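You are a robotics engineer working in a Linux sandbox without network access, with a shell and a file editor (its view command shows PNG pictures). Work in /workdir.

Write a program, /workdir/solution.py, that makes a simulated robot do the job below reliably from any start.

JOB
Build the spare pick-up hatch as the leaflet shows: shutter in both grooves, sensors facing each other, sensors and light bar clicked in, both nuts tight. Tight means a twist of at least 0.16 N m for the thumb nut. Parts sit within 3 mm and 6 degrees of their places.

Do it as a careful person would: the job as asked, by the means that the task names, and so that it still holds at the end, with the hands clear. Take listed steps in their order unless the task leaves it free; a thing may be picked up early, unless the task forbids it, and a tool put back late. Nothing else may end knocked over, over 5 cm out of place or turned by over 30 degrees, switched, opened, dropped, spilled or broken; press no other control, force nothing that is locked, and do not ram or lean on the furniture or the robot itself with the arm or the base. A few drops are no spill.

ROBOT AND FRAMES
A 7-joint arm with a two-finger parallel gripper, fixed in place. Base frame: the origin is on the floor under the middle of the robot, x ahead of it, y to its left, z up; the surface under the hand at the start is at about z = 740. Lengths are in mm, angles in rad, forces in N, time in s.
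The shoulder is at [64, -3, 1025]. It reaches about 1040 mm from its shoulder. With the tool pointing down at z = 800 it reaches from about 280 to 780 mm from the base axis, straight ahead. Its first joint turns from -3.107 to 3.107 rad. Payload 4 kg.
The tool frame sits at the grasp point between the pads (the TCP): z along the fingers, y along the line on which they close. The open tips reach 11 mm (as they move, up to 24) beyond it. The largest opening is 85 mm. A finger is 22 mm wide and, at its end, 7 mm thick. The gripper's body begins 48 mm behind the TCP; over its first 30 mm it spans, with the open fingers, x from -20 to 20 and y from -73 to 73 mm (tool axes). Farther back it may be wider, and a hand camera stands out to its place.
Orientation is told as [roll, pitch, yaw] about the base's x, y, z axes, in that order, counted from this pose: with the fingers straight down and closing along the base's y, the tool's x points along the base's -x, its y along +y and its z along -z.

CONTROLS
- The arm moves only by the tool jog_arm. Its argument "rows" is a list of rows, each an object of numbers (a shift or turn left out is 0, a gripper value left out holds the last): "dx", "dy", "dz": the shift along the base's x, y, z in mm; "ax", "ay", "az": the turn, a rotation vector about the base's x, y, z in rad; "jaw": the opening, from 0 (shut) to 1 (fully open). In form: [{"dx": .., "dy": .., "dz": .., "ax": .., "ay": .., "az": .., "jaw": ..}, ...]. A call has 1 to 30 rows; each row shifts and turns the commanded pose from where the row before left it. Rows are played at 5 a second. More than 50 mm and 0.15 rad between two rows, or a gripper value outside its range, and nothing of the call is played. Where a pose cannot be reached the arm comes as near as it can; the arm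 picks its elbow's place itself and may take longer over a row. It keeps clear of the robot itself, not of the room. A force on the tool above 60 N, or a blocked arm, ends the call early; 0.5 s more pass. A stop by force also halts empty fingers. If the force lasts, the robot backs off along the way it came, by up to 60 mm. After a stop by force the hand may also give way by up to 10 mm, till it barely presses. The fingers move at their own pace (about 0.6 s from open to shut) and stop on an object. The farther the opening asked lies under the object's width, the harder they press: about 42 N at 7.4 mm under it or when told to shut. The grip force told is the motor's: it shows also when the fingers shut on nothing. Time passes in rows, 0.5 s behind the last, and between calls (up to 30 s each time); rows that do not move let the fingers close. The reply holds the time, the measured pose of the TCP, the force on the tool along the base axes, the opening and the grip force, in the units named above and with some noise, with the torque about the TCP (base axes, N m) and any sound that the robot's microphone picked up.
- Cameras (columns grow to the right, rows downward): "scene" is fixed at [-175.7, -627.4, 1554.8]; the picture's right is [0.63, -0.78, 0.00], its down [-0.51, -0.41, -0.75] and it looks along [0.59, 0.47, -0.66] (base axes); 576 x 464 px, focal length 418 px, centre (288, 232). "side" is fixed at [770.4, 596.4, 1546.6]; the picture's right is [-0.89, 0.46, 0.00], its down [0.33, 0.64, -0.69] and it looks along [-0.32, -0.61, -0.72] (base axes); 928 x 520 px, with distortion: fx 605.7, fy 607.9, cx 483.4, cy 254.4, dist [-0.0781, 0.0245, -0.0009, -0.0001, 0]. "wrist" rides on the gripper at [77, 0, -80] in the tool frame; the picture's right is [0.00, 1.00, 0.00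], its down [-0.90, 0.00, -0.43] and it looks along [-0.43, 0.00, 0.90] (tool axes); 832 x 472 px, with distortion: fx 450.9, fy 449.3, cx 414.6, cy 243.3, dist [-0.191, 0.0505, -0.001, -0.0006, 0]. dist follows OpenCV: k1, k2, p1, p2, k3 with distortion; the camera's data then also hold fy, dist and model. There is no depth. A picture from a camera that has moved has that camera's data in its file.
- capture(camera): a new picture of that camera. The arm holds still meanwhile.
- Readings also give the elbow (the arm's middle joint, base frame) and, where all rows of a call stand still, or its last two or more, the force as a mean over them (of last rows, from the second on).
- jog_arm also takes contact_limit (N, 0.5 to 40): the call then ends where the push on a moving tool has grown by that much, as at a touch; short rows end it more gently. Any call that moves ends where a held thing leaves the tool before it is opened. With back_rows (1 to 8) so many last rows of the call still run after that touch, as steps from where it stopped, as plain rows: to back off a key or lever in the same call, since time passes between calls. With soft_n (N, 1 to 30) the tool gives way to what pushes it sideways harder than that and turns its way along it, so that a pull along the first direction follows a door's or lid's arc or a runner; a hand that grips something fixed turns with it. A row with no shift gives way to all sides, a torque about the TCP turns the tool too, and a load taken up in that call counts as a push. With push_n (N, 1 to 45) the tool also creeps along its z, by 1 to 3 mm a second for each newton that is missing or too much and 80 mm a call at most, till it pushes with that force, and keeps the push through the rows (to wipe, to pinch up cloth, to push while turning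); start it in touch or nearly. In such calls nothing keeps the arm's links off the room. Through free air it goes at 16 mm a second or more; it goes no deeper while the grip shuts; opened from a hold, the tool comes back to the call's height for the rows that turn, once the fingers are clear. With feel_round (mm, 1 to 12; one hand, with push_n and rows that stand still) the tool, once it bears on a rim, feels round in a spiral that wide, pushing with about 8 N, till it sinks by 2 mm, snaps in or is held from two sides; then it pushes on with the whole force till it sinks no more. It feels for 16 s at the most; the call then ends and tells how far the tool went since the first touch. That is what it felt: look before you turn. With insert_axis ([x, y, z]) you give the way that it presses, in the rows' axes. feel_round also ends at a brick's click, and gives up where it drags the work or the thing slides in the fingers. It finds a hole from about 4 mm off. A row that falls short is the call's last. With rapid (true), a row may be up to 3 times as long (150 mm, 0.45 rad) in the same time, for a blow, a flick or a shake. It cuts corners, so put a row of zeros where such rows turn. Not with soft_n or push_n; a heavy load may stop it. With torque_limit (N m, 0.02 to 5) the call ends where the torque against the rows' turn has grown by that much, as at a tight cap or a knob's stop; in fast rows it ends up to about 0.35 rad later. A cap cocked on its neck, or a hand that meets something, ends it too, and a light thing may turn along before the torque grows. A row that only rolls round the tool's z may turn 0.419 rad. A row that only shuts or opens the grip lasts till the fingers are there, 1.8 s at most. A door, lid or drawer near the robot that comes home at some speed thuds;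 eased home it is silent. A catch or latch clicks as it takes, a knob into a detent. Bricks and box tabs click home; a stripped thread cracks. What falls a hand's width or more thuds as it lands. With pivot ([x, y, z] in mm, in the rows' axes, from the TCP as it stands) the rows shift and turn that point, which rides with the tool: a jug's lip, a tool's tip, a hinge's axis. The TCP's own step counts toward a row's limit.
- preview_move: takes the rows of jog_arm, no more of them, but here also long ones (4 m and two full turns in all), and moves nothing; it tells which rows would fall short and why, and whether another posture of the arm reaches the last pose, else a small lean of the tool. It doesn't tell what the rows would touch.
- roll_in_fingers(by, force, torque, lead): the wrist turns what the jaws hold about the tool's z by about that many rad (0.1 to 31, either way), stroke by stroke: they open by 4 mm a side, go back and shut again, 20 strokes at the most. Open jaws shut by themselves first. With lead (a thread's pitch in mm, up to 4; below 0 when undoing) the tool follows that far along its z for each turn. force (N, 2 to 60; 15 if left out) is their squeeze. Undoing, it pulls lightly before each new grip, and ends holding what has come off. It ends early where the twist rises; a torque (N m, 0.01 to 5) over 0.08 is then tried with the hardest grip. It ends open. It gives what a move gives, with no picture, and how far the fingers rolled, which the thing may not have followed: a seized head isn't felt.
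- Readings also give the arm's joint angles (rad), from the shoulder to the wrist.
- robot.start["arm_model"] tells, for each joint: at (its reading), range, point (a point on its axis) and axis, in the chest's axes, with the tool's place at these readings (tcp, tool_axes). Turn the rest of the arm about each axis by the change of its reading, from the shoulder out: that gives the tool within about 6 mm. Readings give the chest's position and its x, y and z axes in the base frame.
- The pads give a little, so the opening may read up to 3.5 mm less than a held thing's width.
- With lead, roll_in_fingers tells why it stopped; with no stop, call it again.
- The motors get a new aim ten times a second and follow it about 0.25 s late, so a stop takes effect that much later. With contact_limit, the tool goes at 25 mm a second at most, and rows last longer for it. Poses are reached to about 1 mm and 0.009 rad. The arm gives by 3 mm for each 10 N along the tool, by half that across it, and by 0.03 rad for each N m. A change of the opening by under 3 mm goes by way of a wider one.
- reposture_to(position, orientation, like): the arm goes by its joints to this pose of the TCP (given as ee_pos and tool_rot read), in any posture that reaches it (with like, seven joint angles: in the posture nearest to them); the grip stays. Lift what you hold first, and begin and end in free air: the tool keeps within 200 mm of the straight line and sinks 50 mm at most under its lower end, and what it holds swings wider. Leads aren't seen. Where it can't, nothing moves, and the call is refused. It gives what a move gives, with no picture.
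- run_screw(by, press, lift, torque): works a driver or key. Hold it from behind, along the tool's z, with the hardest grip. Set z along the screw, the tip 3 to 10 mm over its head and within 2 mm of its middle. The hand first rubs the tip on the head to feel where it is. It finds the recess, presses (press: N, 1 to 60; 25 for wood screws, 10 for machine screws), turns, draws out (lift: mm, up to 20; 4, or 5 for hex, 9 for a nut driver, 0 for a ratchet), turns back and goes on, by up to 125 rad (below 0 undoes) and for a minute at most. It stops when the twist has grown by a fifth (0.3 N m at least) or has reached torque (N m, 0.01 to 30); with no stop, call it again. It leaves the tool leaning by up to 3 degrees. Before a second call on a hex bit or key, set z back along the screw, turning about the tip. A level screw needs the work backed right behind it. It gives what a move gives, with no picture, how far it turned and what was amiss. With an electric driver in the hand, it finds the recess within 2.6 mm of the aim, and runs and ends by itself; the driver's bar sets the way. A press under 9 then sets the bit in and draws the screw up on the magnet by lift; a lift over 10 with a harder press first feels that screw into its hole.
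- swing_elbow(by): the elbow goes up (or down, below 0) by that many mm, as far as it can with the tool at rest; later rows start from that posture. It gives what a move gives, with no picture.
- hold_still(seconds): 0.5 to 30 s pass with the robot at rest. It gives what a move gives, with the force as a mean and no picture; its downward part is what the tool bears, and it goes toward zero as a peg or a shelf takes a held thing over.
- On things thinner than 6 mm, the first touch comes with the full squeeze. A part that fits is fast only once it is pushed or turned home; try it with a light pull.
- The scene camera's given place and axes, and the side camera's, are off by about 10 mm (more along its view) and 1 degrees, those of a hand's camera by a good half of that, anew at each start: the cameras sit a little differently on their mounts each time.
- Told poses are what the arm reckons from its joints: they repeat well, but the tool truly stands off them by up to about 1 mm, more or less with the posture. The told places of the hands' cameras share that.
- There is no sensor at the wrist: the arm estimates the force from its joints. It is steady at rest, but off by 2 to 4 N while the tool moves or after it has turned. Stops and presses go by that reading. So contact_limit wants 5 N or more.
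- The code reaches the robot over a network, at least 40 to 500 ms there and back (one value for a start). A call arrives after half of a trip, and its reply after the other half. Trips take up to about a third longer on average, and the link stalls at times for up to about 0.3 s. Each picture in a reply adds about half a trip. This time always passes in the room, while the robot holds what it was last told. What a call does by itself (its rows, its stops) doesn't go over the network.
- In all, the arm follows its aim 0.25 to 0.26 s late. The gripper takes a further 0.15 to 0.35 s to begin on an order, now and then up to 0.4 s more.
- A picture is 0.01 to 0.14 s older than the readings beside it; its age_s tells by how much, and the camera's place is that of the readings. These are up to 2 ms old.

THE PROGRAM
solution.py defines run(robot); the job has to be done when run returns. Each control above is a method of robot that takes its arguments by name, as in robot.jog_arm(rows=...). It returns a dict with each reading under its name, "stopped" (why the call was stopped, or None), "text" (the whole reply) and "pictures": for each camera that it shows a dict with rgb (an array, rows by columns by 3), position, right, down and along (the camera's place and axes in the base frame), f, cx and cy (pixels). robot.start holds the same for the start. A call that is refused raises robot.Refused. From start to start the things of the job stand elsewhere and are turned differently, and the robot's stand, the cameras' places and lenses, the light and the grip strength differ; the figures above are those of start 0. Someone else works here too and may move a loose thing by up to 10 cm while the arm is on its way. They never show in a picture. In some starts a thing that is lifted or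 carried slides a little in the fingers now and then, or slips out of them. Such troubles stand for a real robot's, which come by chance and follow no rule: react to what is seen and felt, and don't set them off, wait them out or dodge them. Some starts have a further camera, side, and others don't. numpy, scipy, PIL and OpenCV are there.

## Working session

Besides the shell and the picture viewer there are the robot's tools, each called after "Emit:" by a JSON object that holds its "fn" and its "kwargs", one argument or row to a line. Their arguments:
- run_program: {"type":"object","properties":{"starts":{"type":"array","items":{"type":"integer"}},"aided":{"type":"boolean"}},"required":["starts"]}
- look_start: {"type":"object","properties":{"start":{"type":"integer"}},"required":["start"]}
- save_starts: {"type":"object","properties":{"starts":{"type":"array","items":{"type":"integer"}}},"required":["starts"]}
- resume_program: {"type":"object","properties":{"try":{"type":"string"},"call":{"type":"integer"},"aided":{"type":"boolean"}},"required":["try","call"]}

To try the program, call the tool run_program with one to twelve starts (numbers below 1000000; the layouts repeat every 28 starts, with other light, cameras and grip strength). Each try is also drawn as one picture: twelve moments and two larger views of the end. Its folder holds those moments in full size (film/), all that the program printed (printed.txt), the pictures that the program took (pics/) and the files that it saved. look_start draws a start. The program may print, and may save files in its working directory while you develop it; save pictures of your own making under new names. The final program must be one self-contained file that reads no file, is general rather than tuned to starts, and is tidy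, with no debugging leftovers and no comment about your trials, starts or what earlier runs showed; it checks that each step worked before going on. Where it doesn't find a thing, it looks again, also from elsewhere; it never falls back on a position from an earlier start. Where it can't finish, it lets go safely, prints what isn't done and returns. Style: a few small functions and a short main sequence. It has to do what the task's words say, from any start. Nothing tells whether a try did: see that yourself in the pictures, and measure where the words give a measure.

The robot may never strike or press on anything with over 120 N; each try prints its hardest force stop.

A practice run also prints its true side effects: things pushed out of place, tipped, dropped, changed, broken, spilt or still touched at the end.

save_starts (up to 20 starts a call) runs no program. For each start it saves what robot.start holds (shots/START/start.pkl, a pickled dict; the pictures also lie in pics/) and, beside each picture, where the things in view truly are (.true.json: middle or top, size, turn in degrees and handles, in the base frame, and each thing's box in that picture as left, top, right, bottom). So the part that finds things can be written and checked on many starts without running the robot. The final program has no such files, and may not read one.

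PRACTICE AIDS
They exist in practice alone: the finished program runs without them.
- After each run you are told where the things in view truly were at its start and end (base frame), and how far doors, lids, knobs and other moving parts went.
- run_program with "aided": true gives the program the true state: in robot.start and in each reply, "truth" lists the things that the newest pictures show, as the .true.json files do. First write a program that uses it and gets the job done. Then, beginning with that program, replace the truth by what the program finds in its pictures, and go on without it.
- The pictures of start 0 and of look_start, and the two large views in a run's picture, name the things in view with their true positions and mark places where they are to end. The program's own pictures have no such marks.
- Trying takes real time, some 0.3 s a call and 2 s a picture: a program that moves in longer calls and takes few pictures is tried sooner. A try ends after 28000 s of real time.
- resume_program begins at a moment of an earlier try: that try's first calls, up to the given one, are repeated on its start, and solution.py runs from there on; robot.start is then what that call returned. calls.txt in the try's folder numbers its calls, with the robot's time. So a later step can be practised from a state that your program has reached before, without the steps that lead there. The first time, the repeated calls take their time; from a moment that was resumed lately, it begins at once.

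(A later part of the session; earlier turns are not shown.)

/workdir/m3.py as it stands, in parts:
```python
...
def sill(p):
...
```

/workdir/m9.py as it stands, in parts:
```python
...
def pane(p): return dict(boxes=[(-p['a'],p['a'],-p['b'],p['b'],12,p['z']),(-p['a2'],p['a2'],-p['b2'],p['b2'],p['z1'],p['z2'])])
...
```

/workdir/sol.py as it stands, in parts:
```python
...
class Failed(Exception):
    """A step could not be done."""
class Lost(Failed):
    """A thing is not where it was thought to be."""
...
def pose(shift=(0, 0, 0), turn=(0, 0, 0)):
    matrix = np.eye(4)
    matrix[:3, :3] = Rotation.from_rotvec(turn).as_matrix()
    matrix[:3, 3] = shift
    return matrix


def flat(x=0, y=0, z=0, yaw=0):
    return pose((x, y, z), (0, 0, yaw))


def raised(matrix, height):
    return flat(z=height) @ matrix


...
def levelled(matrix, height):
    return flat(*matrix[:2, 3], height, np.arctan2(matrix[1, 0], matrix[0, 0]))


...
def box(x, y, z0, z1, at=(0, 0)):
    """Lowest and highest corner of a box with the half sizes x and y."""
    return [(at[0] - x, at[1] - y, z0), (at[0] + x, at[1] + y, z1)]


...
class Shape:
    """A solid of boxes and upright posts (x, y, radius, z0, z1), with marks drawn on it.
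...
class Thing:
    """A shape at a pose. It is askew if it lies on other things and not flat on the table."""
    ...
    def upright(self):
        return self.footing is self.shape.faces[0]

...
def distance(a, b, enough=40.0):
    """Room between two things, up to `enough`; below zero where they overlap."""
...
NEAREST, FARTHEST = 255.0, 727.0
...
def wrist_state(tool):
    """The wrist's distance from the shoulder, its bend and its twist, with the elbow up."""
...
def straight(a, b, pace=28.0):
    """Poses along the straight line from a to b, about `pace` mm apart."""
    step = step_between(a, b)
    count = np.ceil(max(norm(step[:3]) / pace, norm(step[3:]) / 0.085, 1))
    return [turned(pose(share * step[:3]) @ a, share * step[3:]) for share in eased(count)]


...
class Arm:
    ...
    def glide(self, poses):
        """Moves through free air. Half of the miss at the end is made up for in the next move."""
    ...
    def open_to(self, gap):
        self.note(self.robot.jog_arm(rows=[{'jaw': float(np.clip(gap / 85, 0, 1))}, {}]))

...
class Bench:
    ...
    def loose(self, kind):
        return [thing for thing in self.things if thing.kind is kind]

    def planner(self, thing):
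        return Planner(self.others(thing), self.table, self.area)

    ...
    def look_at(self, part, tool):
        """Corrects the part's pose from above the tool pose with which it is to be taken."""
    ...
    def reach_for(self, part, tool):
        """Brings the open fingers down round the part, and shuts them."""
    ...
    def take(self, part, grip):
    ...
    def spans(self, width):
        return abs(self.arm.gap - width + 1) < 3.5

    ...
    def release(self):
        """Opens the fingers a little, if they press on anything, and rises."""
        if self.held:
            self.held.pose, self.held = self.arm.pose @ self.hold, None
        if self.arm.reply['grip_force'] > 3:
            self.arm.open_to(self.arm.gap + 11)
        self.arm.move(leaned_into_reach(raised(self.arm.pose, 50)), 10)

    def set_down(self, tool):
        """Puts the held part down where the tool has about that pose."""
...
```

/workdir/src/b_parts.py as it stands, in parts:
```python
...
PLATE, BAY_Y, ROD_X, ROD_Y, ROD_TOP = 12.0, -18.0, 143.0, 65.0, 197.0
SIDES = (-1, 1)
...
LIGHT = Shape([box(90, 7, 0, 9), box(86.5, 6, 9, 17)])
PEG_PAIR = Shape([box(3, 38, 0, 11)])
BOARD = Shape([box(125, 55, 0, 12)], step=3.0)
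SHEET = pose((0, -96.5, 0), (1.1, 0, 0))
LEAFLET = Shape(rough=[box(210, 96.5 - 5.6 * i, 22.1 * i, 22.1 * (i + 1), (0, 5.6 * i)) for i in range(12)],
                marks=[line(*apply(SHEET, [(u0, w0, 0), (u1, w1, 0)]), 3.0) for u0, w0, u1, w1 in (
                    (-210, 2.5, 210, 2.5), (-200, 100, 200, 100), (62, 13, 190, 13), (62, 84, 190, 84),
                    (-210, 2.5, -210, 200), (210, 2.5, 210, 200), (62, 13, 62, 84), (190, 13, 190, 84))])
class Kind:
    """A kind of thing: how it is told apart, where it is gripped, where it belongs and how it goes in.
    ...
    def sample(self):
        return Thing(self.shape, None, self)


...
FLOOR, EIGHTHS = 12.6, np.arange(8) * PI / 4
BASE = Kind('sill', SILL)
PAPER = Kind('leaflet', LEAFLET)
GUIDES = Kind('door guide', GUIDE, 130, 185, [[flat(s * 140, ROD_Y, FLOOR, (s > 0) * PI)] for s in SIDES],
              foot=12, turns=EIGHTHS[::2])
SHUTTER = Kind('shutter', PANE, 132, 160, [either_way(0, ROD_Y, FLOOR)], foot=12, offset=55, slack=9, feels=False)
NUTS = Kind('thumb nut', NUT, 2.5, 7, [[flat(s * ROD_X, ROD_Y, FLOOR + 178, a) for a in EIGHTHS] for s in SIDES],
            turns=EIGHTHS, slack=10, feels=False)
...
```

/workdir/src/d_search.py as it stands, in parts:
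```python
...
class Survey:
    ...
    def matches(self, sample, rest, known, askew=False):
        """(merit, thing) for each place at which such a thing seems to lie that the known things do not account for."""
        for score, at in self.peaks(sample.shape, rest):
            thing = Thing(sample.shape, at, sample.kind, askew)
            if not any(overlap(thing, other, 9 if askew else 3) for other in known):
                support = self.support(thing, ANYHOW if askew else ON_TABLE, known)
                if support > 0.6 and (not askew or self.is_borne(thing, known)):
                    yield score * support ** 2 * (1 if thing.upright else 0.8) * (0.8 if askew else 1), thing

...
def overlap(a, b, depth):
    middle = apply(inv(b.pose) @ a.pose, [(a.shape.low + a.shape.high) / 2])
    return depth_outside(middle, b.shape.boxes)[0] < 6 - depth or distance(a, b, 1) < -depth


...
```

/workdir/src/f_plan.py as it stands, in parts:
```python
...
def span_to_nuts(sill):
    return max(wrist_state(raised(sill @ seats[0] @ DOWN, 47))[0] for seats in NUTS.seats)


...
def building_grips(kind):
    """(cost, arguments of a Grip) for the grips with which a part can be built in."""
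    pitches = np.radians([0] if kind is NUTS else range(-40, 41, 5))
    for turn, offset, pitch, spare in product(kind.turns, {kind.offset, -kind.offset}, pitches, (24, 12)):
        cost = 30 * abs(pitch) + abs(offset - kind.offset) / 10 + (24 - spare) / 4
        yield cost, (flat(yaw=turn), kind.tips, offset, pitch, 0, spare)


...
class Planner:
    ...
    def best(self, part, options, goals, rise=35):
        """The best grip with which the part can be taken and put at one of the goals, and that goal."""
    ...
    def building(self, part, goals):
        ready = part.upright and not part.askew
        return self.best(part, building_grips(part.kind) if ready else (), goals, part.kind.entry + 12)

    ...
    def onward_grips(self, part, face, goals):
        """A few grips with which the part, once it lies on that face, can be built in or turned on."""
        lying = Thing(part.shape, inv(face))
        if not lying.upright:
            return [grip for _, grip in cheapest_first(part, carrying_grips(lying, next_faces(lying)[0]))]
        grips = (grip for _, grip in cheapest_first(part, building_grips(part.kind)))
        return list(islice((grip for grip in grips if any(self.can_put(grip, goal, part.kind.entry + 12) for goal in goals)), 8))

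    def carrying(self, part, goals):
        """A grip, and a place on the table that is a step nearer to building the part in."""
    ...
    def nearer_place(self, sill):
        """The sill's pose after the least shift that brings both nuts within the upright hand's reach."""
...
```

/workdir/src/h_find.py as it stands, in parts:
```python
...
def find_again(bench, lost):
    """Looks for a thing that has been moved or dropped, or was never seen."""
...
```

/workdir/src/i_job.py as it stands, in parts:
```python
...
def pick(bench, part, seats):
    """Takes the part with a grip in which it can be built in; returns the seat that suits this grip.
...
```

```bash
cd /workdir && cat src/e_arm.py src/f_plan.py
```

```text
# ---------------------------------------------------------------- arm

SHOULDER = np.array([60.0, 0.0, 1025.0])
UPPER_ARM, FOREARM, HAND = 420.8, 314.4, 309.5
NEAREST, FARTHEST = 255.0, 727.0
DOWN = np.diag([-1.0, 1.0, -1.0, 1.0])
OUTWARD = flat(yaw=PI) @ DOWN
UP = np.array([0.0, 0.0, 1.0])


def wrist_state(tool):
    """The wrist's distance from the shoulder, its bend and its twist, with the elbow up."""
    axis, to_wrist = tool[:3, 2], tool[:3, 3] - HAND * tool[:3, 2] - SHOULDER
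    span = norm(to_wrist)
    ahead = to_wrist / span
    above = (UP - ahead * ahead[2]) / norm(UP - ahead * ahead[2])
    droop = np.arccos(np.clip((FOREARM ** 2 + span ** 2 - UPPER_ARM ** 2) / (2 * FOREARM * span), -1, 1))
    forearm = ahead * np.cos(droop) - above * np.sin(droop)
    level = forearm - axis * (forearm @ axis)
    return span, np.arccos(forearm @ axis), np.arctan2(level @ tool[:3, 1], level @ tool[:3, 0])


def in_reach(tool, twist_limit=2.8):
    span, bend, twist = wrist_state(tool)
    return NEAREST <= span <= FARTHEST and 0.15 < bend <= 1.98 and abs(twist) <= twist_limit


def leaned_into_reach(tool):
    """The pose, with the tool leaning about the TCP by as little as the arm's reach asks for."""
    for _ in range(150):
        span, bend, _ = wrist_state(tool)
        if NEAREST <= span <= FARTHEST and bend <= 1.98:
            break
        axis = np.cross(tool[:3, 2], tool[:3, 3] - SHOULDER)
        tool = turned(tool, axis / norm(axis) * (-0.008 if span < NEAREST else 0.008))
    return tool


def to_polar(tool):
    """Radius, bearing, height, twist and lean (two values) of a tool pose, as seen from the shoulder."""
    x, y, _ = tool[:3, 3] - SHOULDER
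    bearing = np.arctan2(y, x)
    local = flat(yaw=-bearing) @ tool
    axis = np.cross(-UP, local[:3, 2])
    lean = axis * np.arccos(np.clip(-local[2, 2], -1, 1)) / (norm(axis) + 1e-12)
    upright, joint = pose(turn=-lean) @ local, wrist_state(tool)[2]
    twist = joint + wrap(np.arctan2(upright[1, 0], upright[0, 0]) - joint)
    return np.array([np.hypot(x, y), bearing, tool[2, 3], twist, lean[0], lean[1]])


def from_polar(radius, bearing, height, twist=0.0, lean_x=0.0, lean_y=0.0):
    return flat(*SHOULDER[:2], 0, bearing) @ pose((radius, 0, height), (lean_x, lean_y, 0)) @ flat(yaw=twist) @ OUTWARD


def eased(count):
    return (1 - np.cos(np.linspace(0, PI, int(count) + 1)[1:])) / 2


def straight(a, b, pace=28.0):
    """Poses along the straight line from a to b, about `pace` mm apart."""
    step = step_between(a, b)
    count = np.ceil(max(norm(step[:3]) / pace, norm(step[3:]) / 0.085, 1))
    return [turned(pose(share * step[:3]) @ a, share * step[3:]) for share in eased(count)]


def swing(a, b):
    """Poses round the shoulder from polar place a to b, on which the wrist keeps off its end stop."""
    step = b - a
    length = norm([step[0], step[1] * max(a[0], b[0]), step[2]])
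    count = np.ceil(max(length / 28, (abs(step[1] + step[3]) + norm(step[4:])) / 0.085, 1))
    return [leaned_into_reach(from_polar(*(a + share * step))) for share in eased(count)]


class Arm:
    """The robot, with its measured pose, its commanded pose (aim) and the fingers' gap."""

    def __init__(self, robot):
        self.robot, self.offsets, self.sounds = robot, [], []
        self.note(robot.start, anew=True)

    def note(self, reply, anew=False):
        self.reply, self.gap = reply, reply['finger_gap']
        self.sounds += re.findall(r'\w+', ' '.join(re.findall(r'heard:(.*)', reply['text'])))
        self.pose = pose(reply['ee_pos'], Rotation.from_euler('xyz', reply['tool_rot']).as_rotvec()) @ DOWN
        if self.offsets:
            self.pose[:3, 3] += np.median(self.offsets, axis=0)
        if anew or reply['stopped']:
            self.aim = self.pose
        return reply

    def clicked(self):
        """Whether a catch was heard to take, and not to let go again."""
        return [sound for sound in self.sounds if sound in ('snap', 'pop')][-1:] == ['snap']

    def look(self):
        view = View(self.robot.capture(camera='wrist')['pictures']['wrist'], self.gap)
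        self.offsets.append(view.tool[:3, 3] - self.reply['ee_pos'])
        self.pose = view.tool
        return view

    def play(self, poses, **options):
        """Runs through the poses; returns why it stopped early, or None."""
        rows = []
        for goal in poses:
            step = step_between(self.aim, goal)
            count = int(np.ceil(max(norm(step[:3]) / 49, norm(step[3:]) / 0.148, 1)))
            rows += [dict(zip(('dx', 'dy', 'dz', 'ax', 'ay', 'az'), map(float, step / count)))] * count
            self.aim = goal
        for first in range(0, len(rows), 30):
            if self.note(self.robot.jog_arm(rows=rows[first:first + 30], **options))['stopped']:
                return self.reply['stopped']
        return None

    def glide(self, poses):
        """Moves through free air. Half of the miss at the end is made up for in the next move."""
        stopped = self.play(poses)
        miss = step_between(self.aim, self.pose)
        if stopped or norm(miss[:3]) > 8 or norm(miss[3:]) > 0.05:
            self.aim = self.pose
            raise Failed(stopped or 'the arm did not get where it was sent')
        self.aim = turned(pose(miss[:3] / 2) @ self.aim, miss[3:] / 2)

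    def move(self, goal, pace=28.0):
        self.glide(straight(self.aim, goal, pace))

    def feel_to(self, goal, force, pace=1.5):
        """Moves straight on until the goal or a touch; returns whether it touched."""
        step = step_between(self.aim, goal)
        shares = np.linspace(0, 1, int(norm(step[:3]) / pace) + 2)[1:]
        return bool(self.play([turned(pose(s * step[:3]) @ self.aim, s * step[3:]) for s in shares], contact_limit=force))

    def feel_round(self, radius):
        """Presses down and feels round for the hole."""
        self.note(self.robot.jog_arm(rows=[{}] * 3, push_n=9, feel_round=radius, insert_axis=[0, 0, -1]), anew=True)

    def roll(self, angle, torque):
        """Turns what the fingers hold on a thread; returns how far, and whether the torque was reached."""
        text = self.note(self.robot.roll_in_fingers(by=angle, force=20, torque=torque, lead=float(np.sign(angle))), anew=True)['text']
        return abs(float(re.search(r'fingers rolled: (\S+)', text)[1])), 'torque asked for' in text

    def open_to(self, gap):
        self.note(self.robot.jog_arm(rows=[{'jaw': float(np.clip(gap / 85, 0, 1))}, {}]))

    def unwind(self, goal):
        """Goes to the pose by the joints, into the plain elbow-up posture."""
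        _, bearing, _, twist, _, _ = to_polar(goal)
        angles = Rotation.from_matrix((goal @ DOWN)[:3, :3]).as_euler('xyz')
        self.note(self.robot.reposture_to(position=goal[:3, 3].tolist(), orientation=angles.tolist(),
                                          like=[float(bearing), 0.3, 0, 1.5, 0, 1.3, float(twist)]), anew=True)


# ---------------------------------------------------------------- planning

WIDEST = 73


def room(tool, gap, things, enough=40.0):
    return min([enough] + [distance(hand_at(tool, gap), thing, enough) for thing in things])


def span_to_nuts(sill):
    return max(wrist_state(raised(sill @ seats[0] @ DOWN, 47))[0] for seats in NUTS.seats)


class Grip:
    """A way to hold a part, as poses of the tool in the part's frame.

    It is laid out in a frame on the part's footing, along whose y the fingers close.
    The hand comes in at `approach`, which may be rolled; the pads then square the part to `tool`.
    """

    def __init__(self, shape, frame, tips, offset, pitch, roll, spare):
        _, self.width, height = shape.size(frame)
        self.opening, bite = min(85, self.width + spare), min(16, (height - tips) / 2)
        level = pose((offset, 0, 0), (0, pitch, 0)) @ OUTWARD @ flat(z=bite - tip_reach(self.width))
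        tool, pinch = raised(level, tips - self.lowest(level)), flat(offset, 0, tips + bite)
        approach = pinch @ pose(turn=(roll, 0, 0)) @ inv(pinch) @ tool
        lift = max(0, 2 - self.lowest(approach))
        self.tool, self.approach, self.pinch = frame @ raised(tool, lift), frame @ raised(approach, lift), frame @ pinch

    def lowest(self, tool):
        return min(hand_at(tool, gap).lowest for gap in (self.width, self.opening))


def building_grips(kind):
    """(cost, arguments of a Grip) for the grips with which a part can be built in."""
    pitches = np.radians([0] if kind is NUTS else range(-40, 41, 5))
    for turn, offset, pitch, spare in product(kind.turns, {kind.offset, -kind.offset}, pitches, (24, 12)):
        cost = 30 * abs(pitch) + abs(offset - kind.offset) / 10 + (24 - spare) / 4
        yield cost, (flat(yaw=turn), kind.tips, offset, pitch, 0, spare)


def carrying_grips(part, face):
    """The same for the grips with which it can be set down on a face: its footing or a neighbour of that."""
    for turn, spare in product(EIGHTHS[::2], (24, 12)):
        frame = part.footing @ flat(yaw=turn)
        length, width, height = part.shape.size(frame)
        tips, (along, across, same) = max(2.5, height - 30), np.round(face[:3, 2] @ frame[:3, :3])
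        if width > WIDEST or across or same < 0:
            continue
        if same:
            shares = (0, -0.12, 0.12, -0.25, 0.25) if length > 40 else [0]
            for share, pitch, roll, shallow in product(shares, range(-40, 41, 10), range(-15, 16, 5), (0, 3)):
                cost = abs(share) * length / 10 + abs(pitch) / 2 + 2 * abs(roll) + 3 * shallow + (24 - spare) / 4
                yield cost, (frame, tips + shallow, share * length, *np.radians((pitch, roll)), spare)
        for angle in () if same else np.radians((45, 35, 55)):
            corner = min(16, (height - tips) / 2) * np.sin(angle) + 11 * np.cos(angle)
            offset = max(2.5, length - 30) + corner - length / 2
            yield 30 * abs(angle - PI / 4) + (24 - spare) / 4, (frame, tips, along * offset, along * angle, 0, spare)


def cheapest_first(part, options):
    return ((cost, Grip(part.shape, *arguments)) for cost, arguments in sorted(options, key=lambda option: option[0]))


def next_faces(part):
    """The faces on which a part may be set down next on its way to standing upright, the best first."""
    foot, *sides, _ = part.shape.faces
    if part.upright or part.askew:
        return [part.footing]
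    if any(carrying_grips(part, foot)):
        return [foot, part.footing]
    return [face for face in sides if face is not part.footing and any(carrying_grips(part, face))] + [part.footing]


class Planner:
    """Chooses grips and places for a part among the other things on the table."""

    def __init__(self, others, table, area):
        self.others, self.table, self.area = others, table, area

    def room_at(self, tool, gap, rise=35):
        """Room round the hand at this pose and, less a growing margin, on its way up; none where it is out of reach."""
        if not (in_reach(tool) and in_reach(raised(tool, rise))) or hand_at(tool, gap).lowest < self.table + 1:
            return 0
        least = 12
        for height, margin in ((0, 0), (15, 0), (40, 2), (80, 5), (130, 8), (190, 8)):
            if least > 0:
                least = room(leaned_into_reach(raised(tool, height)), gap, self.others, least + margin) - margin
        return least

    def can_put(self, grip, goal, rise):
        return self.room_at(goal @ grip.tool, grip.width + 11, rise) > 1.5

    def best(self, part, options, goals, rise=35):
        """The best grip with which the part can be taken and put at one of the goals, and that goal."""
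        best = np.inf, None, None
        for cost, grip in cheapest_first(part, options):
            if cost > best[0]:
                break
            take = part.pose @ grip.approach
            at_take = self.room_at(take, grip.opening)
            for goal in goals if at_take > 1.5 else ():
                total = cost + 24 / at_take - 2 + max(abs(wrist_state(tool)[2]) for tool in (take, goal @ grip.tool)) ** 2 / 4
                if total < best[0] and self.can_put(grip, goal, rise):
                    best = total, grip, goal
        return best[1:]

    def building(self, part, goals):
        ready = part.upright and not part.askew
        return self.best(part, building_grips(part.kind) if ready else (), goals, part.kind.entry + 12)

    def places(self, part, face):
        """Poses at which the part has room to lie on that face among the things, the handiest first."""
        points = np.mgrid[-200:900:30, -900:900:30].reshape(2, -1).T
        points = points[self.area.find_simplex(points) >= 0]
        effort = norm(points - part.pose[:2, 3], axis=1) + 2 * np.abs(norm(points - SHOULDER[:2], axis=1) - 450)
        for (x, y), yaw in product(points[np.argsort(effort)], EIGHTHS):
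            trial = Thing(part.shape, flat(x, y, self.table, yaw) @ inv(face))
            if (self.area.find_simplex(apply(trial.pose, part.shape.skin)[:, :2]) >= 0).all() and all(
                    distance(trial, other, 30) >= 30 for other in self.others):
                yield trial.pose

    def onward_grips(self, part, face, goals):
        """A few grips with which the part, once it lies on that face, can be built in or turned on."""
        lying = Thing(part.shape, inv(face))
        if not lying.upright:
            return [grip for _, grip in cheapest_first(part, carrying_grips(lying, next_faces(lying)[0]))]
        grips = (grip for _, grip in cheapest_first(part, building_grips(part.kind)))
        return list(islice((grip for grip in grips if any(self.can_put(grip, goal, part.kind.entry + 12) for goal in goals)), 8))

    def carrying(self, part, goals):
        """A grip, and a place on the table that is a step nearer to building the part in."""
        for face in next_faces(part):
            onward = self.onward_grips(part, face, goals)
            places = (place for place in islice(self.places(part, face), 400)
                      if any(self.room_at(place @ grip.tool, grip.opening) > 3 for grip in onward))
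            grip, place = self.best(part, carrying_grips(part, face), list(islice(places, 30)))
            if grip:
                return grip, place
        raise Failed('there is no way to take it')

    def nearer_place(self, sill):
        """The sill's pose after the least shift that brings both nuts within the upright hand's reach."""
        if span_to_nuts(sill.pose) > FARTHEST:
            shifts = product(range(-40, 41, 5), range(-40, 41, 5), [0], np.radians(range(-24, 25, 3)))
            for shift in sorted(map(np.array, shifts), key=lambda shift: norm(shift * (1, 1, 1, 100))):
                way = [Thing(sill.shape, sill.pose @ flat(*share * shift)) for share in (0.5, 1)]
                if norm(shift[:2]) <= 42 and span_to_nuts(way[-1].pose) < FARTHEST - 5 and all(
                        distance(moved, other, 6) >= 6 for moved in way for other in self.others):
                    return way[-1].pose
        return sill.pose
```

```bash
cd /workdir && cat src/g_bench.py src/h_find.py
```

```text
# ---------------------------------------------------------------- handling

class Bench:
    """The arm and the things on the table.

    For the part in the hand (held) it keeps the grip, the tool's pose at which it was taken,
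    how it looked then (gripped), its present pose in the tool's frame (hold), the poses
    into which it is likely to fall, and how often it has missed its seat.
    """

    def __init__(self, robot):
        self.arm, self.things, self.table, self.bearing = Arm(robot), [], 740.0, 0.0
        self.likely, self.misses = [], 0
        self.sill = self.area = self.held = self.grip = self.taken = self.gripped = self.hold = None

    def others(self, thing):
        return [other for other in self.things if other is not thing]

    def loose(self, kind):
        return [thing for thing in self.things if thing.kind is kind]

    def planner(self, thing):
        return Planner(self.others(thing), self.table, self.area)

    def is_clear(self, tool, margin=24):
        things = self.others(self.held)
        load = [Thing(self.held.shape, tool @ self.hold)] if self.held else []
        return room(tool, self.arm.gap, things, margin) >= margin and all(
            distance(part, thing, margin) >= margin and part.lowest > self.table + 15 for part in load for thing in things)

    def travel(self, goal):
        """Rises as far as needed, swings over the things, and comes down on the goal."""
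        start, end = to_polar(self.arm.aim), to_polar(goal)
        for height in np.arange(max(start[2], end[2], self.table + 100), 1300, 20):
            up, over = (np.r_[place[:2], height, place[3:]] for place in (start, end))
            if all(map(self.is_clear, [leaned_into_reach(from_polar(*up)), *swing(up, over)])):
                return self.arm.glide(swing(start, up) + swing(up, over) + swing(over, end))
        raise Failed('there is no free way')

    def refit(self, thing, view, spread=ON_TABLE, spans=(14, 14, 0, 0, 0, 0.12), doubt=0.0):
        """Corrects the thing's pose by the view; returns the share of its edges that were met."""
        others, moved = self.others(thing), copy(thing)
        support = fit(thing, [view], spread, others, (3, 2))
        scan(moved, view, spans, others)
        rival = fit(moved, [view], spread, others, (2.5, 2))
        if rival > support + doubt:
            thing.pose, support = moved.pose, rival
        return support

    def refit_sill(self, view):
        self.sill.pose = levelled(self.sill.pose, self.table)
        if self.refit(self.sill, view, (0.7, 0.7, 0.2, 0.0015, 0.0015, 0.005), (10, 10, 0, 0, 0, 0.04), 0.15) < 0.45:
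            raise Lost('the sill is not where it was', self.sill)

    def look_at(self, part, tool):
        """Corrects the part's pose from above the tool pose with which it is to be taken."""
        plumb = turned(tool, np.cross(tool[:3, 2], -UP))
        hover = leaned_into_reach(raised(plumb, 60))
        self.travel(hover if self.is_clear(hover, 12) else leaned_into_reach(raised(tool, 60)))
        view = self.arm.look()
        support = self.refit(part, view, leeway(part))
        twin = Thing(part.shape, part.pose @ flat(yaw=PI))
        if part.upright and part.shape in (SENSOR, GUIDE) and fit(twin, [view], ON_TABLE, self.others(part), (2, 2)) > max(support + 0.05, 0.6):
            part.pose = twin.pose
            raise Failed('it faces the other way')
        if support < 0.55:
            raise Lost('it is not where it was seen', part)

    def reach_for(self, part, tool):
        """Brings the open fingers down round the part, and shuts them."""
        if norm(step_between(self.arm.aim, tool)[3:]) > 0.25:
            self.travel(leaned_into_reach(raised(tool, 60)))
        self.arm.move(raised(tool, 25))
        if self.arm.feel_to(tool, 10, 4):
            raise Lost('the fingers met something', part)
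        self.arm.open_to(0)

    def take(self, part, grip):
        arm = self.arm
        arm.open_to(grip.opening)
        self.look_at(part, part.pose @ grip.approach)
        self.taken, up = part.pose @ grip.approach, (part.pose @ part.footing)[:3, 2]
        self.likely = [] if part.askew or not part.upright else [part.pose]
        self.reach_for(part, self.taken)
        if not self.spans(grip.width):
            raise Lost('the fingers missed it', part)
        slack = (inv(self.taken) @ arm.pose)[:3, 3] * (1, 0, 1)
        self.held, self.grip, self.hold = part, grip, inv(grip.tool @ flat(*slack))
        self.memorise_hold()
        arm.move(pose(35 * up) @ self.taken, 10)

    def memorise_hold(self):
        """Notes how the part looks in the shut fingers while it still stands on the table."""
        part, view = self.held, self.arm.look()
        part.pose = view.tool @ self.hold
        support = fit(part, [view], (1, 0.1, 0.2, 0.001, 0.002, 0.001), self.others(part), (4, 2), self.grip.pinch)
        self.hold = inv(view.tool) @ part.pose
        self.gripped = Thing(as_seen(part, view, self.others(part)), self.hold)
        return support

    def spans(self, width):
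        return abs(self.arm.gap - width + 1) < 3.5

    def check_grip(self):
        """Gives the part up as lost if the fingers' gap tells that it has left the hand."""
        if self.held and not self.spans(self.grip.width):
            part, self.held = self.held, None
            part.pose = self.arm.pose @ self.hold
            raise Lost('it has slipped out of the fingers', part)

    def check_hold(self):
        """Measures how the part has slid and turned since it was gripped; returns the view."""
        self.check_grip()
        view = self.arm.look()
        self.hold = track(self.gripped, self.hold, view, self.others(self.held), self.grip.pinch)
        self.held.pose = view.tool @ self.hold
        return view

    def line_up(self, seat, height):
        """Brings the held part to that height over its seat, by what the camera shows of both."""
        for _ in range(3):
            view = self.check_hold()
            self.refit_sill(view)
            goal = raised(self.sill.pose @ seat, height) @ inv(self.hold)
            miss = step_between(view.tool, goal)
            self.arm.move(goal, 4)
            if norm(miss[:2]) < 3 and norm(miss[3:]) < 0.02:
                break

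    def height_over(self, seat):
        """How high the held part's higher end is over its seat."""
        ends = np.outer(SIDES, (self.held.shape.high[0], 0, 0))
        return apply(inv(self.sill.pose @ seat) @ self.arm.pose @ self.hold, ends)[:, 2].max()

    def lower(self, seat, height):
        """Lowers the held part straight down, until that height over its seat or a touch."""
        drop = self.height_over(seat) - height
        self.arm.feel_to(raised(self.arm.aim, -max(drop, 0)), 8, 1.5 if drop < 30 else 4)
        self.check_hold()
        return self.height_over(seat)

    def release(self):
        """Opens the fingers a little, if they press on anything, and rises."""
        if self.held:
            self.held.pose, self.held = self.arm.pose @ self.hold, None
        if self.arm.reply['grip_force'] > 3:
            self.arm.open_to(self.arm.gap + 11)
        self.arm.move(leaned_into_reach(raised(self.arm.pose, 50)), 10)

    def set_down(self, tool):
        """Puts the held part down where the tool has about that pose."""
        self.travel(leaned_into_reach(raised(tool, 45)))
        self.arm.move(raised(tool, 35))
        self.arm.feel_to(raised(tool, -4), 8, 2)
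        if self.held.kind is GUIDES and self.arm.pose[2, 3] > tool[2, 3] + 12:
            self.arm.feel_round(3)
            self.arm.feel_to(raised(self.arm.aim, tool[2, 3] - 4 - self.arm.aim[2, 3]), 8, 2)
        self.check_grip()
        self.release()

    def join(self, part):
        """From now on the part counts as a piece of the sill."""
        at = inv(self.sill.pose) @ part.pose
        self.sill.shape = self.sill.shape.joined(part.shape, flat(*at[:3, 3]) if part.kind is NUTS else at)
        self.things, self.likely, self.misses = self.others(part), [], 0

# ---------------------------------------------------------------- finding the things

def lookout(radius, bearing):
    """The tool's pose with which the camera looks straight down on that place."""
    camera = flat(*SHOULDER[:2], 0, bearing) @ flat(radius, 0, 1180, PI / 2) @ OUTWARD @ flat(yaw=PI / 2)
    return leaned_into_reach(camera @ inv(TOLD_MOUNT))


def views_from(bench, radius, bearings):
    views = []
    for bearing in bearings:
        bench.travel(lookout(radius, bearing))
        views.append(bench.arm.look())
    return views


def sweep(bench, radius):
    """Views of the whole table, from an arc round the shoulder."""
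    return views_from(bench, radius, bench.bearing + np.radians(np.arange(-64, 65, 16)))


def whole_table(bench, views):
    eyes = np.array([view.camera[:2, 3] for view in views])
    return Survey(views, bench.table, eyes.min(axis=0) - 300, eyes.max(axis=0) + (500, 330))


def work_bearing(robot):
    """The direction of the work, as the scene camera's aim tells it."""
    scene = robot.start['pictures'].get('scene') or robot.capture(camera='scene')['pictures']['scene']
    eye, along = np.array(scene['position']), np.array(scene['along'])
    x, y, _ = eye + along * (740 - eye[2]) / along[2] - SHOULDER
    return min(np.arctan2(y, x), np.radians(38))


def find_sill(bench, views):
    """Finds the sill, and by it the camera's mount and the table's height."""
    sill = whole_table(bench, views).find(BASE.sample(), [])
    if sill:
        calibrate(sorted(views, key=lambda view: norm((view.camera - sill.pose)[:2, 3]))[:3], sill)
        sill.pose = levelled(sill.pose, sill.pose[2, 3])
        bench.sill, bench.things, bench.table = sill, [sill], sill.pose[2, 3]


def find_board(bench, views):
    """The parts board lies under the two guides, and the shutter stands in its clips behind them."""
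    a, b = (guide.pose for guide in bench.loose(GUIDES))
    x, y = (a + b)[:2, 0]
    board = Thing(BOARD, flat(*(a + b)[:2, 3] / 2, bench.table, np.arctan2(x, -y)) @ flat(0, 31))
    pane = Thing(PANE, board.pose @ flat(0, 32, 12), SHUTTER)
    supports = fit(board, views, ON_TABLE, bench.things + [pane]), fit(pane, views, IN_CLIPS, bench.things)
    if min(supports) > 0.5:
        bench.things += [board, pane]


def missing(bench):
    """The kinds of which a piece has not been found yet, the large ones first."""
    kinds = sorted([PAPER, *PARTS], key=lambda kind: -np.prod(kind.shape.high - kind.shape.low))
    return [kind for kind in kinds for _ in range(max(1, len(kind.seats)) - len(bench.loose(kind)))]


def survey(bench):
    """Calibrates the camera and finds the things, from further arcs if one is not enough."""
    arm, views = bench.arm, []
    bench.bearing = work_bearing(arm.robot)
    arm.open_to(85)
    arm.move(leaned_into_reach(raised(arm.aim, max(0, 1100 - arm.aim[2, 3]))))
    arm.unwind(lookout(540, bench.bearing - np.radians(64)))
    for radius in (540, 440, 630):
        views += sweep(bench, radius)
        if not bench.sill:
            View.mount = match_pads(views[-1])
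            calibrate(views)
            find_sill(bench, views)
        table = whole_table(bench, views)
        for kind in [kind for kind in missing(bench) if bench.sill and kind is not SHUTTER]:
            bench.things += filter(None, [table.find(kind.sample(), bench.things)])
            if kind is GUIDES and len(bench.loose(GUIDES)) == 2:
                find_board(bench, views)
        if not missing(bench):
            break
    if SHUTTER in missing(bench):
        raise Failed('the sill or the parts board is not to be seen')
    bench.area = Delaunay([apply(thing.pose, corner)[:2] for thing in bench.things
                           for corner in product(*zip(thing.shape.low, thing.shape.high))])


def searches(bench, near):
    """Surveys of the table: round that pose, if there is one, and then all over it."""
    if near is not None:
        radius, bearing = to_polar(flat(*near[:3, 3]) @ OUTWARD)[:2]
        radius = np.clip(radius, 430, 600)
        views = views_from(bench, radius + 30, bearing + np.array([-0.2, 0.2])) + views_from(bench, radius - 40, [bearing])
        yield Survey(views, bench.table, near[:2, 3] - 280, near[:2, 3] + 280)
    for radius in (540, 440):
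        yield whole_table(bench, sweep(bench, radius))


def find_again(bench, lost):
    """Looks for a thing that has been moved or dropped, or was never seen."""
    known = bench.things = bench.others(lost)
    for table in searches(bench, lost.pose):
        is_part = lost is not bench.sill
        found = table.confirm(lost, bench.likely if is_part else (), known) or table.find(lost, known, fallen=is_part)
        if found:
            lost.pose, lost.askew, bench.things = found.pose, found.askew, known + [lost]
            return lost
    raise Failed(f'no {lost.kind.name} is to be seen')
```

```bash
cd /workdir && cat src/i_job.py x_log.py mk.sh lg.sh
```

```text
# ---------------------------------------------------------------- the job

NUDGES = 1.3 * np.array([(0, 0), (0, 0), (1, 0), (-1, 0), (0, 1), (0, -1)])
TIGHT = 0.22


def draw_sill_near(bench):
    """Draws the sill by two of its pegs until the hand can stand upright over both rods."""
    arm, sill = bench.arm, bench.sill
    goal = bench.planner(sill).nearer_place(sill)
    if goal is sill.pose:
        return
    pegs = min((Thing(PEG_PAIR, sill.pose @ flat(s * 92, BAY_Y, PLATE)) for s in SIDES), key=lambda pair: norm(pair.pose[:2, 3]))
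    grips = [(abs(pitch), (flat(yaw=turn), 2.5, 0, np.radians(pitch), 0, 12)) for turn in (0, PI) for pitch in range(-20, 21, 5)]
    grip = bench.planner(None).best(pegs, grips, [pegs.pose])[0]
    if not grip:
        raise Failed('there is no way to take it')
    tool = inv(sill.pose) @ pegs.pose @ grip.tool
    arm.open_to(grip.opening)
    bench.travel(raised(sill.pose @ tool, 60))
    bench.refit_sill(arm.look())
    bench.reach_for(sill, sill.pose @ tool)
    if not bench.spans(grip.width):
        raise Lost('the fingers missed its pegs', sill)
    arm.glide(straight(arm.aim, levelled(goal, sill.pose[2, 3]) @ tool, 2))
    sill.pose = goal
    bench.release()
    bench.refit_sill(arm.look())
    if span_to_nuts(sill.pose) > FARTHEST:
        raise Failed('it has not come near enough')


def pick(bench, part, seats):
    """Takes the part with a grip in which it can be built in; returns the seat that suits this grip.

    Where there is no such grip, the part is first laid elsewhere or turned upright.
    """
    for _ in range(7):
        planner, goals = bench.planner(part), [bench.sill.pose @ seat for seat in seats]
        grip, goal = planner.building(part, goals)
        if grip:
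            bench.take(part, grip)
            return inv(bench.sill.pose) @ goal
        grip, place = planner.carrying(part, goals)
        unsure = part.askew or not part.upright
        bench.take(part, grip)
        bench.set_down(place @ inv(bench.hold))
        part.pose, bench.likely = place, []
        if unsure:
            find_again(bench, part)
    raise Failed('no grip leads to its place')


def sinks_to(bench, seat, height, slack):
    """Lowers the held part, feeling round where it catches; tells whether it got down to that height."""
    if bench.lower(seat, height - 3) > height + slack and bench.held.kind.feels and not bench.arm.clicked():
        bench.arm.feel_round(3)
        bench.lower(seat, height - 3)
    return bench.height_over(seat) <= height + slack or bench.arm.clicked()


def insert(bench, seat):
    kind = bench.held.kind
    bench.travel(raised(bench.sill.pose @ seat, kind.entry + 9) @ inv(bench.hold))
    bench.arm.sounds.clear()
    bench.likely += [] if kind is NUTS else [bench.sill.pose @ seat]
    for _ in range(3):
        bench.line_up(flat(*NUDGES[bench.misses % len(NUDGES)]) @ seat, kind.entry + 5)
        if (kind.entry < 20 or sinks_to(bench, seat, kind.entry - 11, 1)) and sinks_to(bench, seat, 0, kind.slack):
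            return
        bench.misses += 1
        bench.arm.move(raised(bench.arm.aim, max(5, kind.entry + 8 - bench.height_over(seat))), 8)
    raise Failed('it does not go into its place')


def press_home(bench, part, tool):
    """Presses on the part's top with the shut fingertips until it has clicked in."""
    arm, top = bench.arm, tool.copy()
    top[:3, 3] = apply(part.pose, (0, 0, part.shape.high[2])) - tip_reach(0) * tool[:3, 2]
    arm.open_to(0)
    for force in (15, 25):
        arm.move(raised(top, 12))
        arm.feel_to(raised(top, -12), force)
        arm.move(raised(top, 12), 10)
        if arm.clicked():
            return bench.release()
    raise Lost('it has not clicked in', part)


def tighten(bench):
    """Turns the nut down until it is tight. One that jams on the way is taken off again."""
    arm, turned_by, tight = bench.arm, 0, False
    while not tight and turned_by < 60:
        angle, tight = arm.roll(31, TIGHT)
        turned_by += max(angle, 3)
    if tight and turned_by > 20:
        return
    for _ in range(3 if tight else 0):
        if not bench.spans(bench.grip.width):
            arm.roll(-31, 2 * TIGHT)
    raise Failed('it does not get tight')


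def is_seated(bench, part, seats):
    misses = [step_between(bench.sill.pose @ seat, part.pose) for seat in seats]
    return any(norm(miss[:3]) < 2.8 and norm(miss[3:]) < 0.09 for miss in misses)


def build_in(bench, part, seats):
    """Takes the part, sets it into its seat, fastens it, and sees that it is there."""
    seat = pick(bench, part, seats)
    insert(bench, seat)
    tool = bench.arm.pose
    if part.kind is NUTS:
        tighten(bench)
    bench.release()
    part.pose = bench.sill.pose @ seat
    if part.kind.clicks:
        press_home(bench, part, tool)
    view = bench.arm.look()
    bench.refit_sill(view)
    part.pose = bench.sill.pose @ seat
    support = bench.refit(part, view, (0.7, 0.7, 0.3, 0.003, 0.003, 0.01), (3, 3, 0, 0, 0, 0.02), 0.05)
    if not is_fastened(part.kind) and (support < 0.55 or not is_seated(bench, part, seats)):
        raise Lost('it does not sit in its place', part)


def is_fastened(kind):
    return kind.clicks or kind is NUTS


def add_part(bench, kind, seats):
    part = bench.loose(kind)[0] if bench.loose(kind) else find_again(bench, kind.sample())
    if is_fastened(kind) or not is_seated(bench, part, seats):
        build_in(bench, part, seats)
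    bench.join(part)


def recover(bench, trouble):
    """Puts back what is still in the hand, and finds again what has been lost."""
    try:
        bench.check_grip()
        if bench.held:
            bench.set_down(bench.taken)
        else:
            bench.release()
    except Lost as slip:
        trouble = slip
        bench.release()
    if isinstance(trouble, Lost):
        find_again(bench, trouble.thing)


def persist(bench, name, step, *arguments):
    """Does a step, and begins it again where something goes wrong."""
    for _ in range(6):
        try:
            return step(bench, *arguments)
        except Failed as trouble:
            print(f'{name}: {trouble}')
            recover(bench, trouble)
    raise Failed(f'the {name} could not be put in its place')


def run(robot):
    bench = Bench(robot)
    steps = [(kind, seats) for kind in PARTS for seats in kind.seats]
    try:
        survey(bench)
        persist(bench, 'sill', draw_sill_near)
        while steps:
            persist(bench, steps[0][0].name, add_part, *steps[0])
            steps.pop(0)
        print('The hatch is built.')
    except (Failed, robot.Refused) as trouble:
        print(f'Stopped: {trouble}. Not built in: ' + ', '.join(kind.name for kind, _ in steps))
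    with suppress(Failed, robot.Refused):
        recover(bench, None)


import time as _time
np.set_printoptions(precision=2,suppress=True,linewidth=200)
_STD=('time','ee_pos','tool_rot','wrist_force','ft_torque','finger_gap','grip_force','joint angles','elbow','chest position','chest axes','truth','mean force')
class Logged:
    def __init__(s,robot,verbose=False): s.r=robot; s.n=0; s.start=robot.start; s.Refused=robot.Refused; s.verbose=verbose; s.last=[]; s.pics=0; s.t0=_time.time(); s.t=0
    def __getattr__(s,name):
        f=getattr(s.r,name)
        def call(**kw):
            r=f(**kw); s.n+=1; s.t=r.get('time',s.t)
            if name=='capture': s.pics+=1; s.last=r.get('truth',[]); return r
            extra=[l.split('; the commanded')[0].replace('the force on the tool changed by as much as was asked','touch') for l in r['text'].split('\n') if l.split(':')[0] not in _STD and not l.startswith('joints allow')]
            if s.verbose or (extra and not(len(extra)==1 and extra[0].endswith('touch'))):
                k={a:b for a,b in kw.items() if a not in('rows','position','orientation','like')}
                log(f'   #{s.n}',name[:4],len(kw.get('rows',[])),k if k else '',r.get('time'),r.get('ee_pos'),'F',r.get('wrist_force'),'T',r.get('ft_torque'),'gap',r.get('finger_gap'),r.get('grip_force'),*extra)
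            return r
        return call
_LOG=open('log.txt','w')
_print=print
def log(*a): _print(*a,file=_LOG,flush=True)
def print(*a): log('!!',*a); _print(*a)
def show(T): return np.r_[T[:3,3],Rotation.from_matrix(T[:3,:3]).as_rotvec()*1000].round(1)
def nm(t): return t.kind.name if t.kind else 'board'
import pickle as _pk
_REC=open('fits.pkl','wb')
_TN={'beam sender':'sender','beam receiver':'receiver','shutter pane':'shutter','hatch sill':'sill'}
_SEATED=[]
def _truth(self,thing,view):
    r=self.arm.robot; mid=apply(thing.pose,(thing.shape.low+thing.shape.high)/2+(1.5*(thing.shape is SENSOR),0,0))
    T=sorted([t for t in r.last if _TN.get(t['name'],t['name'])==nm(thing)],key=lambda t:norm(mid-t['centre']))[:1]
    return T,(['true-est',(view.tool[:3,:3].T@(T[0]['centre']-mid)).round(1),'tilt',T[0].get('tilt')] if T else [])
def _rec(self,thing,view,old,s,T,what):
    held=thing is self.held
    _pk.dump(dict(call=self.arm.robot.n,what=what,name=nm(thing),held=held,old=old,new=thing.pose,support=s,gap=view.gap,mount=View.mount,others=[(nm(t),t.pose) for t in self.others(thing)],truth=T,seated=list(_SEATED),grip=self.grip.tool if held else None,pinch=self.grip.pinch if held else None),_REC); _REC.flush()
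_joined=Shape.joined
def joined(self,other,at):
    _SEATED.append(([k.name for k in PARTS if k.shape is other][0],at)); log('  seated',show(at)); return _joined(self,other,at)
Shape.joined=joined
_look=Arm.look
def look(self): self.view=_look(self); return self.view
Arm.look=look
_refit=Bench.refit
def refit(self,thing,view,*a,**k):
    old=thing.pose; s=_refit(self,thing,view,*a,**k); T,tr=_truth(self,thing,view); _rec(self,thing,view,old,s,T,'refit')
    log(f'  #{self.arm.robot.n} fit',nm(thing),f'{s:.2f}',show(inv(old)@thing.pose),*tr); return s
Bench.refit=refit
_check=Bench.check_hold
def check_hold(self):
    view=out=_check(self); s=0; old=view.tool@self.gripped.pose; T,tr=_truth(self,self.held,view); _rec(self,self.held,view,old,s,T,'check'); p=self.grip.pinch
    log(f'  #{self.arm.robot.n} hold',show(inv(old@p)@self.held.pose@p)[[0,2,4]],*tr); return out
Bench.check_hold=check_hold
_memo=Bench.memorise_hold
def memorise_hold(self):
    h=self.hold; s=_memo(self); view=self.arm.view; old=view.tool@h; T,tr=_truth(self,self.held,view); _rec(self,self.held,view,old,s,T,'memo'); p=self.grip.pinch
    log(f'  #{self.arm.robot.n} memo',f'{s:.2f}',len(self.gripped.shape.edges),show(inv(old@p)@self.held.pose@p)[[0,2,4]],*tr); return s
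Bench.memorise_hold=memorise_hold
def _traced(owner,name,before=None,after=None):
    f=owner[name] if isinstance(owner,dict) else getattr(owner,name)
    def g(*a,**k):
        if before: before(*a,**k)
        r=f(*a,**k)
        if after: after(r,*a,**k)
        return r
    if isinstance(owner,dict): owner[name]=g
    else: setattr(owner,name,g)
def _things(b): log('things',[(nm(t),*t.pose[:2,3].round().astype(int).tolist(),round(np.degrees(np.arctan2(t.pose[1,0],t.pose[0,0])))) for t in b.things],'table',b.table,'mount',show(inv(TOLD_MOUNT)@View.mount))
_traced(globals(),'survey',after=lambda r,b:_things(b))
_traced(globals(),'find_again',after=lambda r,b,*a,**k:log('found again',nm(r),'call',b.arm.robot.n,show(r.pose),'up',r.footing[:3,2],'askew',r.askew,[(t['centre'],t.get('tilt'),t['foot_top_z']) for t in b.arm.robot.last if _TN.get(t['name'],t['name'])==nm(r)]))
_traced(globals(),'build_in',before=lambda b,p,*a:log('==',nm(p),show(p.pose),'call',b.arm.robot.n,'t',b.arm.robot.t))
_traced(Planner,'carrying',after=lambda r,*a:log('  fetch to',show(r[1])))
_traced(Planner,'nearer_place',after=lambda r,p,s:r is s.pose or log('  sill shift',show(inv(s.pose)@r)))
_traced(Bench,'take',before=lambda b,p,g:log('  take w',g.width,g.opening,'tool',g.tool[:3,3].round(1),'axis',g.approach[:3,2].round(2),'wrist',np.array(wrist_state(p.pose@g.approach))))
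_traced(Bench,'lower',after=lambda r,b,seat,h,*a:log(f'  lower to {h}: {r:.1f}',show(inv(b.sill.pose@seat)@b.held.pose),'F',b.arm.reply['wrist_force']))
_run=run
def run(robot):
    robot=Logged(robot)
    try: _run(robot)
    except Exception:
        import traceback; log(traceback.format_exc()); _print(traceback.format_exc()[-300:])
    finally: log('wall',round(_time.time()-robot.t0),'sim',robot.t,'cpu',round(_time.process_time()),'calls',robot.n,'pics',robot.pics)
sh cat.sh; cat sol.py x_log.py > solution.py; python -c "import ast;ast.parse(open('solution.py').read())"; python -m pyflakes sol.py 2>/dev/null; rm -f log.txt
# lg.sh run from-pattern [n] [width]
grep -v '^  File\|^    [a-z~^]\|^      *[~^a-z]' runs/$1/log.txt | sed -n "/$2/,\$p" | sed -e "s/{'contact_limit': \([0-9]*\)}/c\1/" -e "s/{'push_n.*}/FEEL/" -e "s/{'by.*}//" -e 's/ T \[[^]]*\]//' -e 's/  */ /g' | cut -c1-${4:-190} | head -${3:-80}
```

```bash
cd /workdir && cat t2.py && python - <<'E'
import re
def sub(f,a,b):
    s=open(f).read(); assert s.count(a)==1,(f,a,s.count(a)); open(f,'w').write(s.replace(a,b))
sub('src/b_parts.py',"""PEG_PAIR = Shape([box(3, 38, 0, 11)])
BOARD = Shape([box(125, 55, 0, 12)], step=3.0)
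""","""BOARD = Shape([box(125, 55, 0, 12)], step=3.0,
              rough=[b for s in SIDES for b in (box(3, 3, 12, 39, (s * 44.6, -27.7)), box(18, 8, 12, 40, (s * 93, 33)))])
""")
sub('src/b_parts.py',"""PAPER = Kind('leaflet', LEAFLET)
""","""PAPER = Kind('leaflet', LEAFLET)
HOLDER = Kind('parts board', BOARD)
HANDLES = {BASE: Kind('pegs', Shape([box(3, 38, 0, 11)]), 2.5, seats=[flat(s * 92, BAY_Y, PLATE) for s in SIDES]),
           HOLDER: Kind('pin', Shape([box(3, 3, 0, 27)]), 6, seats=[flat(s * 44.6, -27.7, 12) for s in SIDES], turns=EIGHTHS)}
""")
sub('src/d_search.py',"""            if not any(overlap(thing, other, 9 if askew else 3) for other in known):
""","""            rivals = [other for other in known if not (other.kind is HOLDER and sample.kind.foot)]
            if not any(overlap(thing, other, 9 if askew else 3) for other in rivals):
""")
sub('src/h_find.py',"np.arctan2(x, -y)) @ flat(0, 31))","np.arctan2(x, -y)) @ flat(0, 31), HOLDER)")
s=open('src/f_plan.py').read()
i=s.index("    def nearer_place")
s=s[:i]+'''    def nearer_place(self, base, span):
        """The base's pose after the least shift with which the span for the work on it is within reach."""
        turns = np.radians(range(-24, 25, 3) if base.kind is BASE else [0])
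        shifts = map(np.array, product(range(-40, 41, 5), range(-40, 41, 5), [0], turns))
        others = [other for other in self.others if distance(base, other) > 0.5 or not other.kind.foot]
        for shift in sorted(shifts, key=lambda shift: norm(shift * (1, 1, 1, 100))):
            way = [Thing(base.shape, base.pose @ flat(*share * shift)) for share in (0.5, 1)]
            if norm(shift[:2]) <= 42 and span(way[-1].pose) < FARTHEST - 5 and all(
                    distance(moved, other, 6) >= 6 for moved in way for other in others):
                return way[-1].pose
        raise Failed(f'there is no room to draw the {base.kind.name} near enough')
'''
open('src/f_plan.py','w').write(s)
s=open('src/i_job.py').read()
i=s.index("def draw_sill_near"); j=s.index("def pick(")
s=s[:i]+'''def draw_near(bench, base, span):
    """Draws the sill or the parts board a little nearer, by the nearest of its handles."""
    arm, goal, kind = bench.arm, bench.planner(base).nearer_place(base, span), HANDLES[base.kind]
    handle = min((Thing(kind.shape, base.pose @ at) for at in kind.seats), key=lambda thing: norm(thing.pose[:2, 3]))
    grip = bench.planner(None).best(handle, building_grips(kind), [handle.pose])[0]
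    if not grip:
        raise Failed(f'there is no way to take the {base.kind.name}')
    tool = inv(base.pose) @ handle.pose @ grip.tool
    arm.open_to(grip.opening)
    bench.look_at(base, base.pose @ tool)
    bench.reach_for(base, base.pose @ tool)
    if not bench.spans(grip.width):
        raise Lost(f'the fingers missed the {kind.name}', base)
    arm.glide(straight(arm.aim, levelled(goal, base.pose[2, 3]) @ tool, 2))
    base.pose = goal
    bench.release()
    bench.look_at(base, base.pose @ tool)


def draw_sill_near(bench):
    """Sees to it that the hand can stand upright over both rods."""
    if span_to_nuts(bench.sill.pose) > FARTHEST:
        draw_near(bench, bench.sill, span_to_nuts)


def draw_shutter_near(bench, pane, goals):
    board = bench.loose(HOLDER)[0]
    in_clips = inv(board.pose) @ pane.pose
    tools = [raised(in_clips @ grip.tool, 35) for grip in bench.planner(pane).onward_grips(pane, pane.footing, goals)]
    draw_near(bench, board, lambda at: min((wrist_state(at @ tool)[0] for tool in tools), default=np.inf))
    pane.pose = board.pose @ in_clips


def lay_elsewhere(bench, part, goals):
    """Lays the part where it is better to take, or turns it towards standing upright."""
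    grip, place = bench.planner(part).carrying(part, goals)
    unsure = part.askew or not part.upright
    bench.take(part, grip)
    bench.set_down(place @ inv(bench.hold))
    part.pose, bench.likely = place, []
    if unsure:
        find_again(bench, part)


'''+s[j:]
i=s.index("def pick("); j=s.index("def sinks_to")
s=s[:i]+'''def pick(bench, part, seats):
    """Takes the part with a grip in which it can be built in; returns the seat that suits this grip."""
    for _ in range(2 if part.kind is SHUTTER else 7):
        goals = [bench.sill.pose @ seat for seat in seats]
        grip, goal = bench.planner(part).building(part, goals)
        if grip:
            bench.take(part, grip)
            return inv(bench.sill.pose) @ goal
        (draw_shutter_near if part.kind is SHUTTER else lay_elsewhere)(bench, part, goals)
    raise Failed('no grip leads to its place')


'''+s[j:]
open('src/i_job.py','w').write(s)
E
```

```text
from tw import *
import time,sys
for s in map(int,sys.argv[1:]):
    W=world(s); out=[]; sill=[t for t in W if t.shape is SILL][0]; t0=time.time()
    area=Delaunay([apply(thing.pose, corner)[:2] for thing in W for corner in product(*zip(thing.shape.low, thing.shape.high))])
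    P=lambda p:Planner([t for t in W if t is not p],740,area)
    g=P(sill).nearer_place(sill); out.append(f'span {span_to_nuts(sill.pose):.0f}')
    if g is not sill.pose: d=step_between(sill.pose,g); out.append(f'sill {d[:2].round()} {np.degrees(d[5]):.0f}'); sill.pose=g
    for k in KINDS.values():
        for seats in k.seats:
            p=[t for t in W if t.kind is k][0]; goals=[sill.pose@x for x in seats]
            g,goal=P(p).building(p,goals)
            if g is None:
                t1=time.time()
                try:
                    g,place=P(p).carrying(p,goals); out.append(f'{k.name}:fetch({time.time()-t1:.0f}s,{norm((place-p.pose)[:2,3]):.0f}mm,{g.approach[:3,2].round(2)})')
                except Failed: out.append(f'{k.name}:NONE')
                goal=goals[0]
            W.remove(p); sill.shape=sill.shape.joined(p.shape,inv(sill.pose)@goal if k is not NUTS else seats[0])
    print(s,f'{time.time()-t0:.0f}s',*out,flush=True)
```

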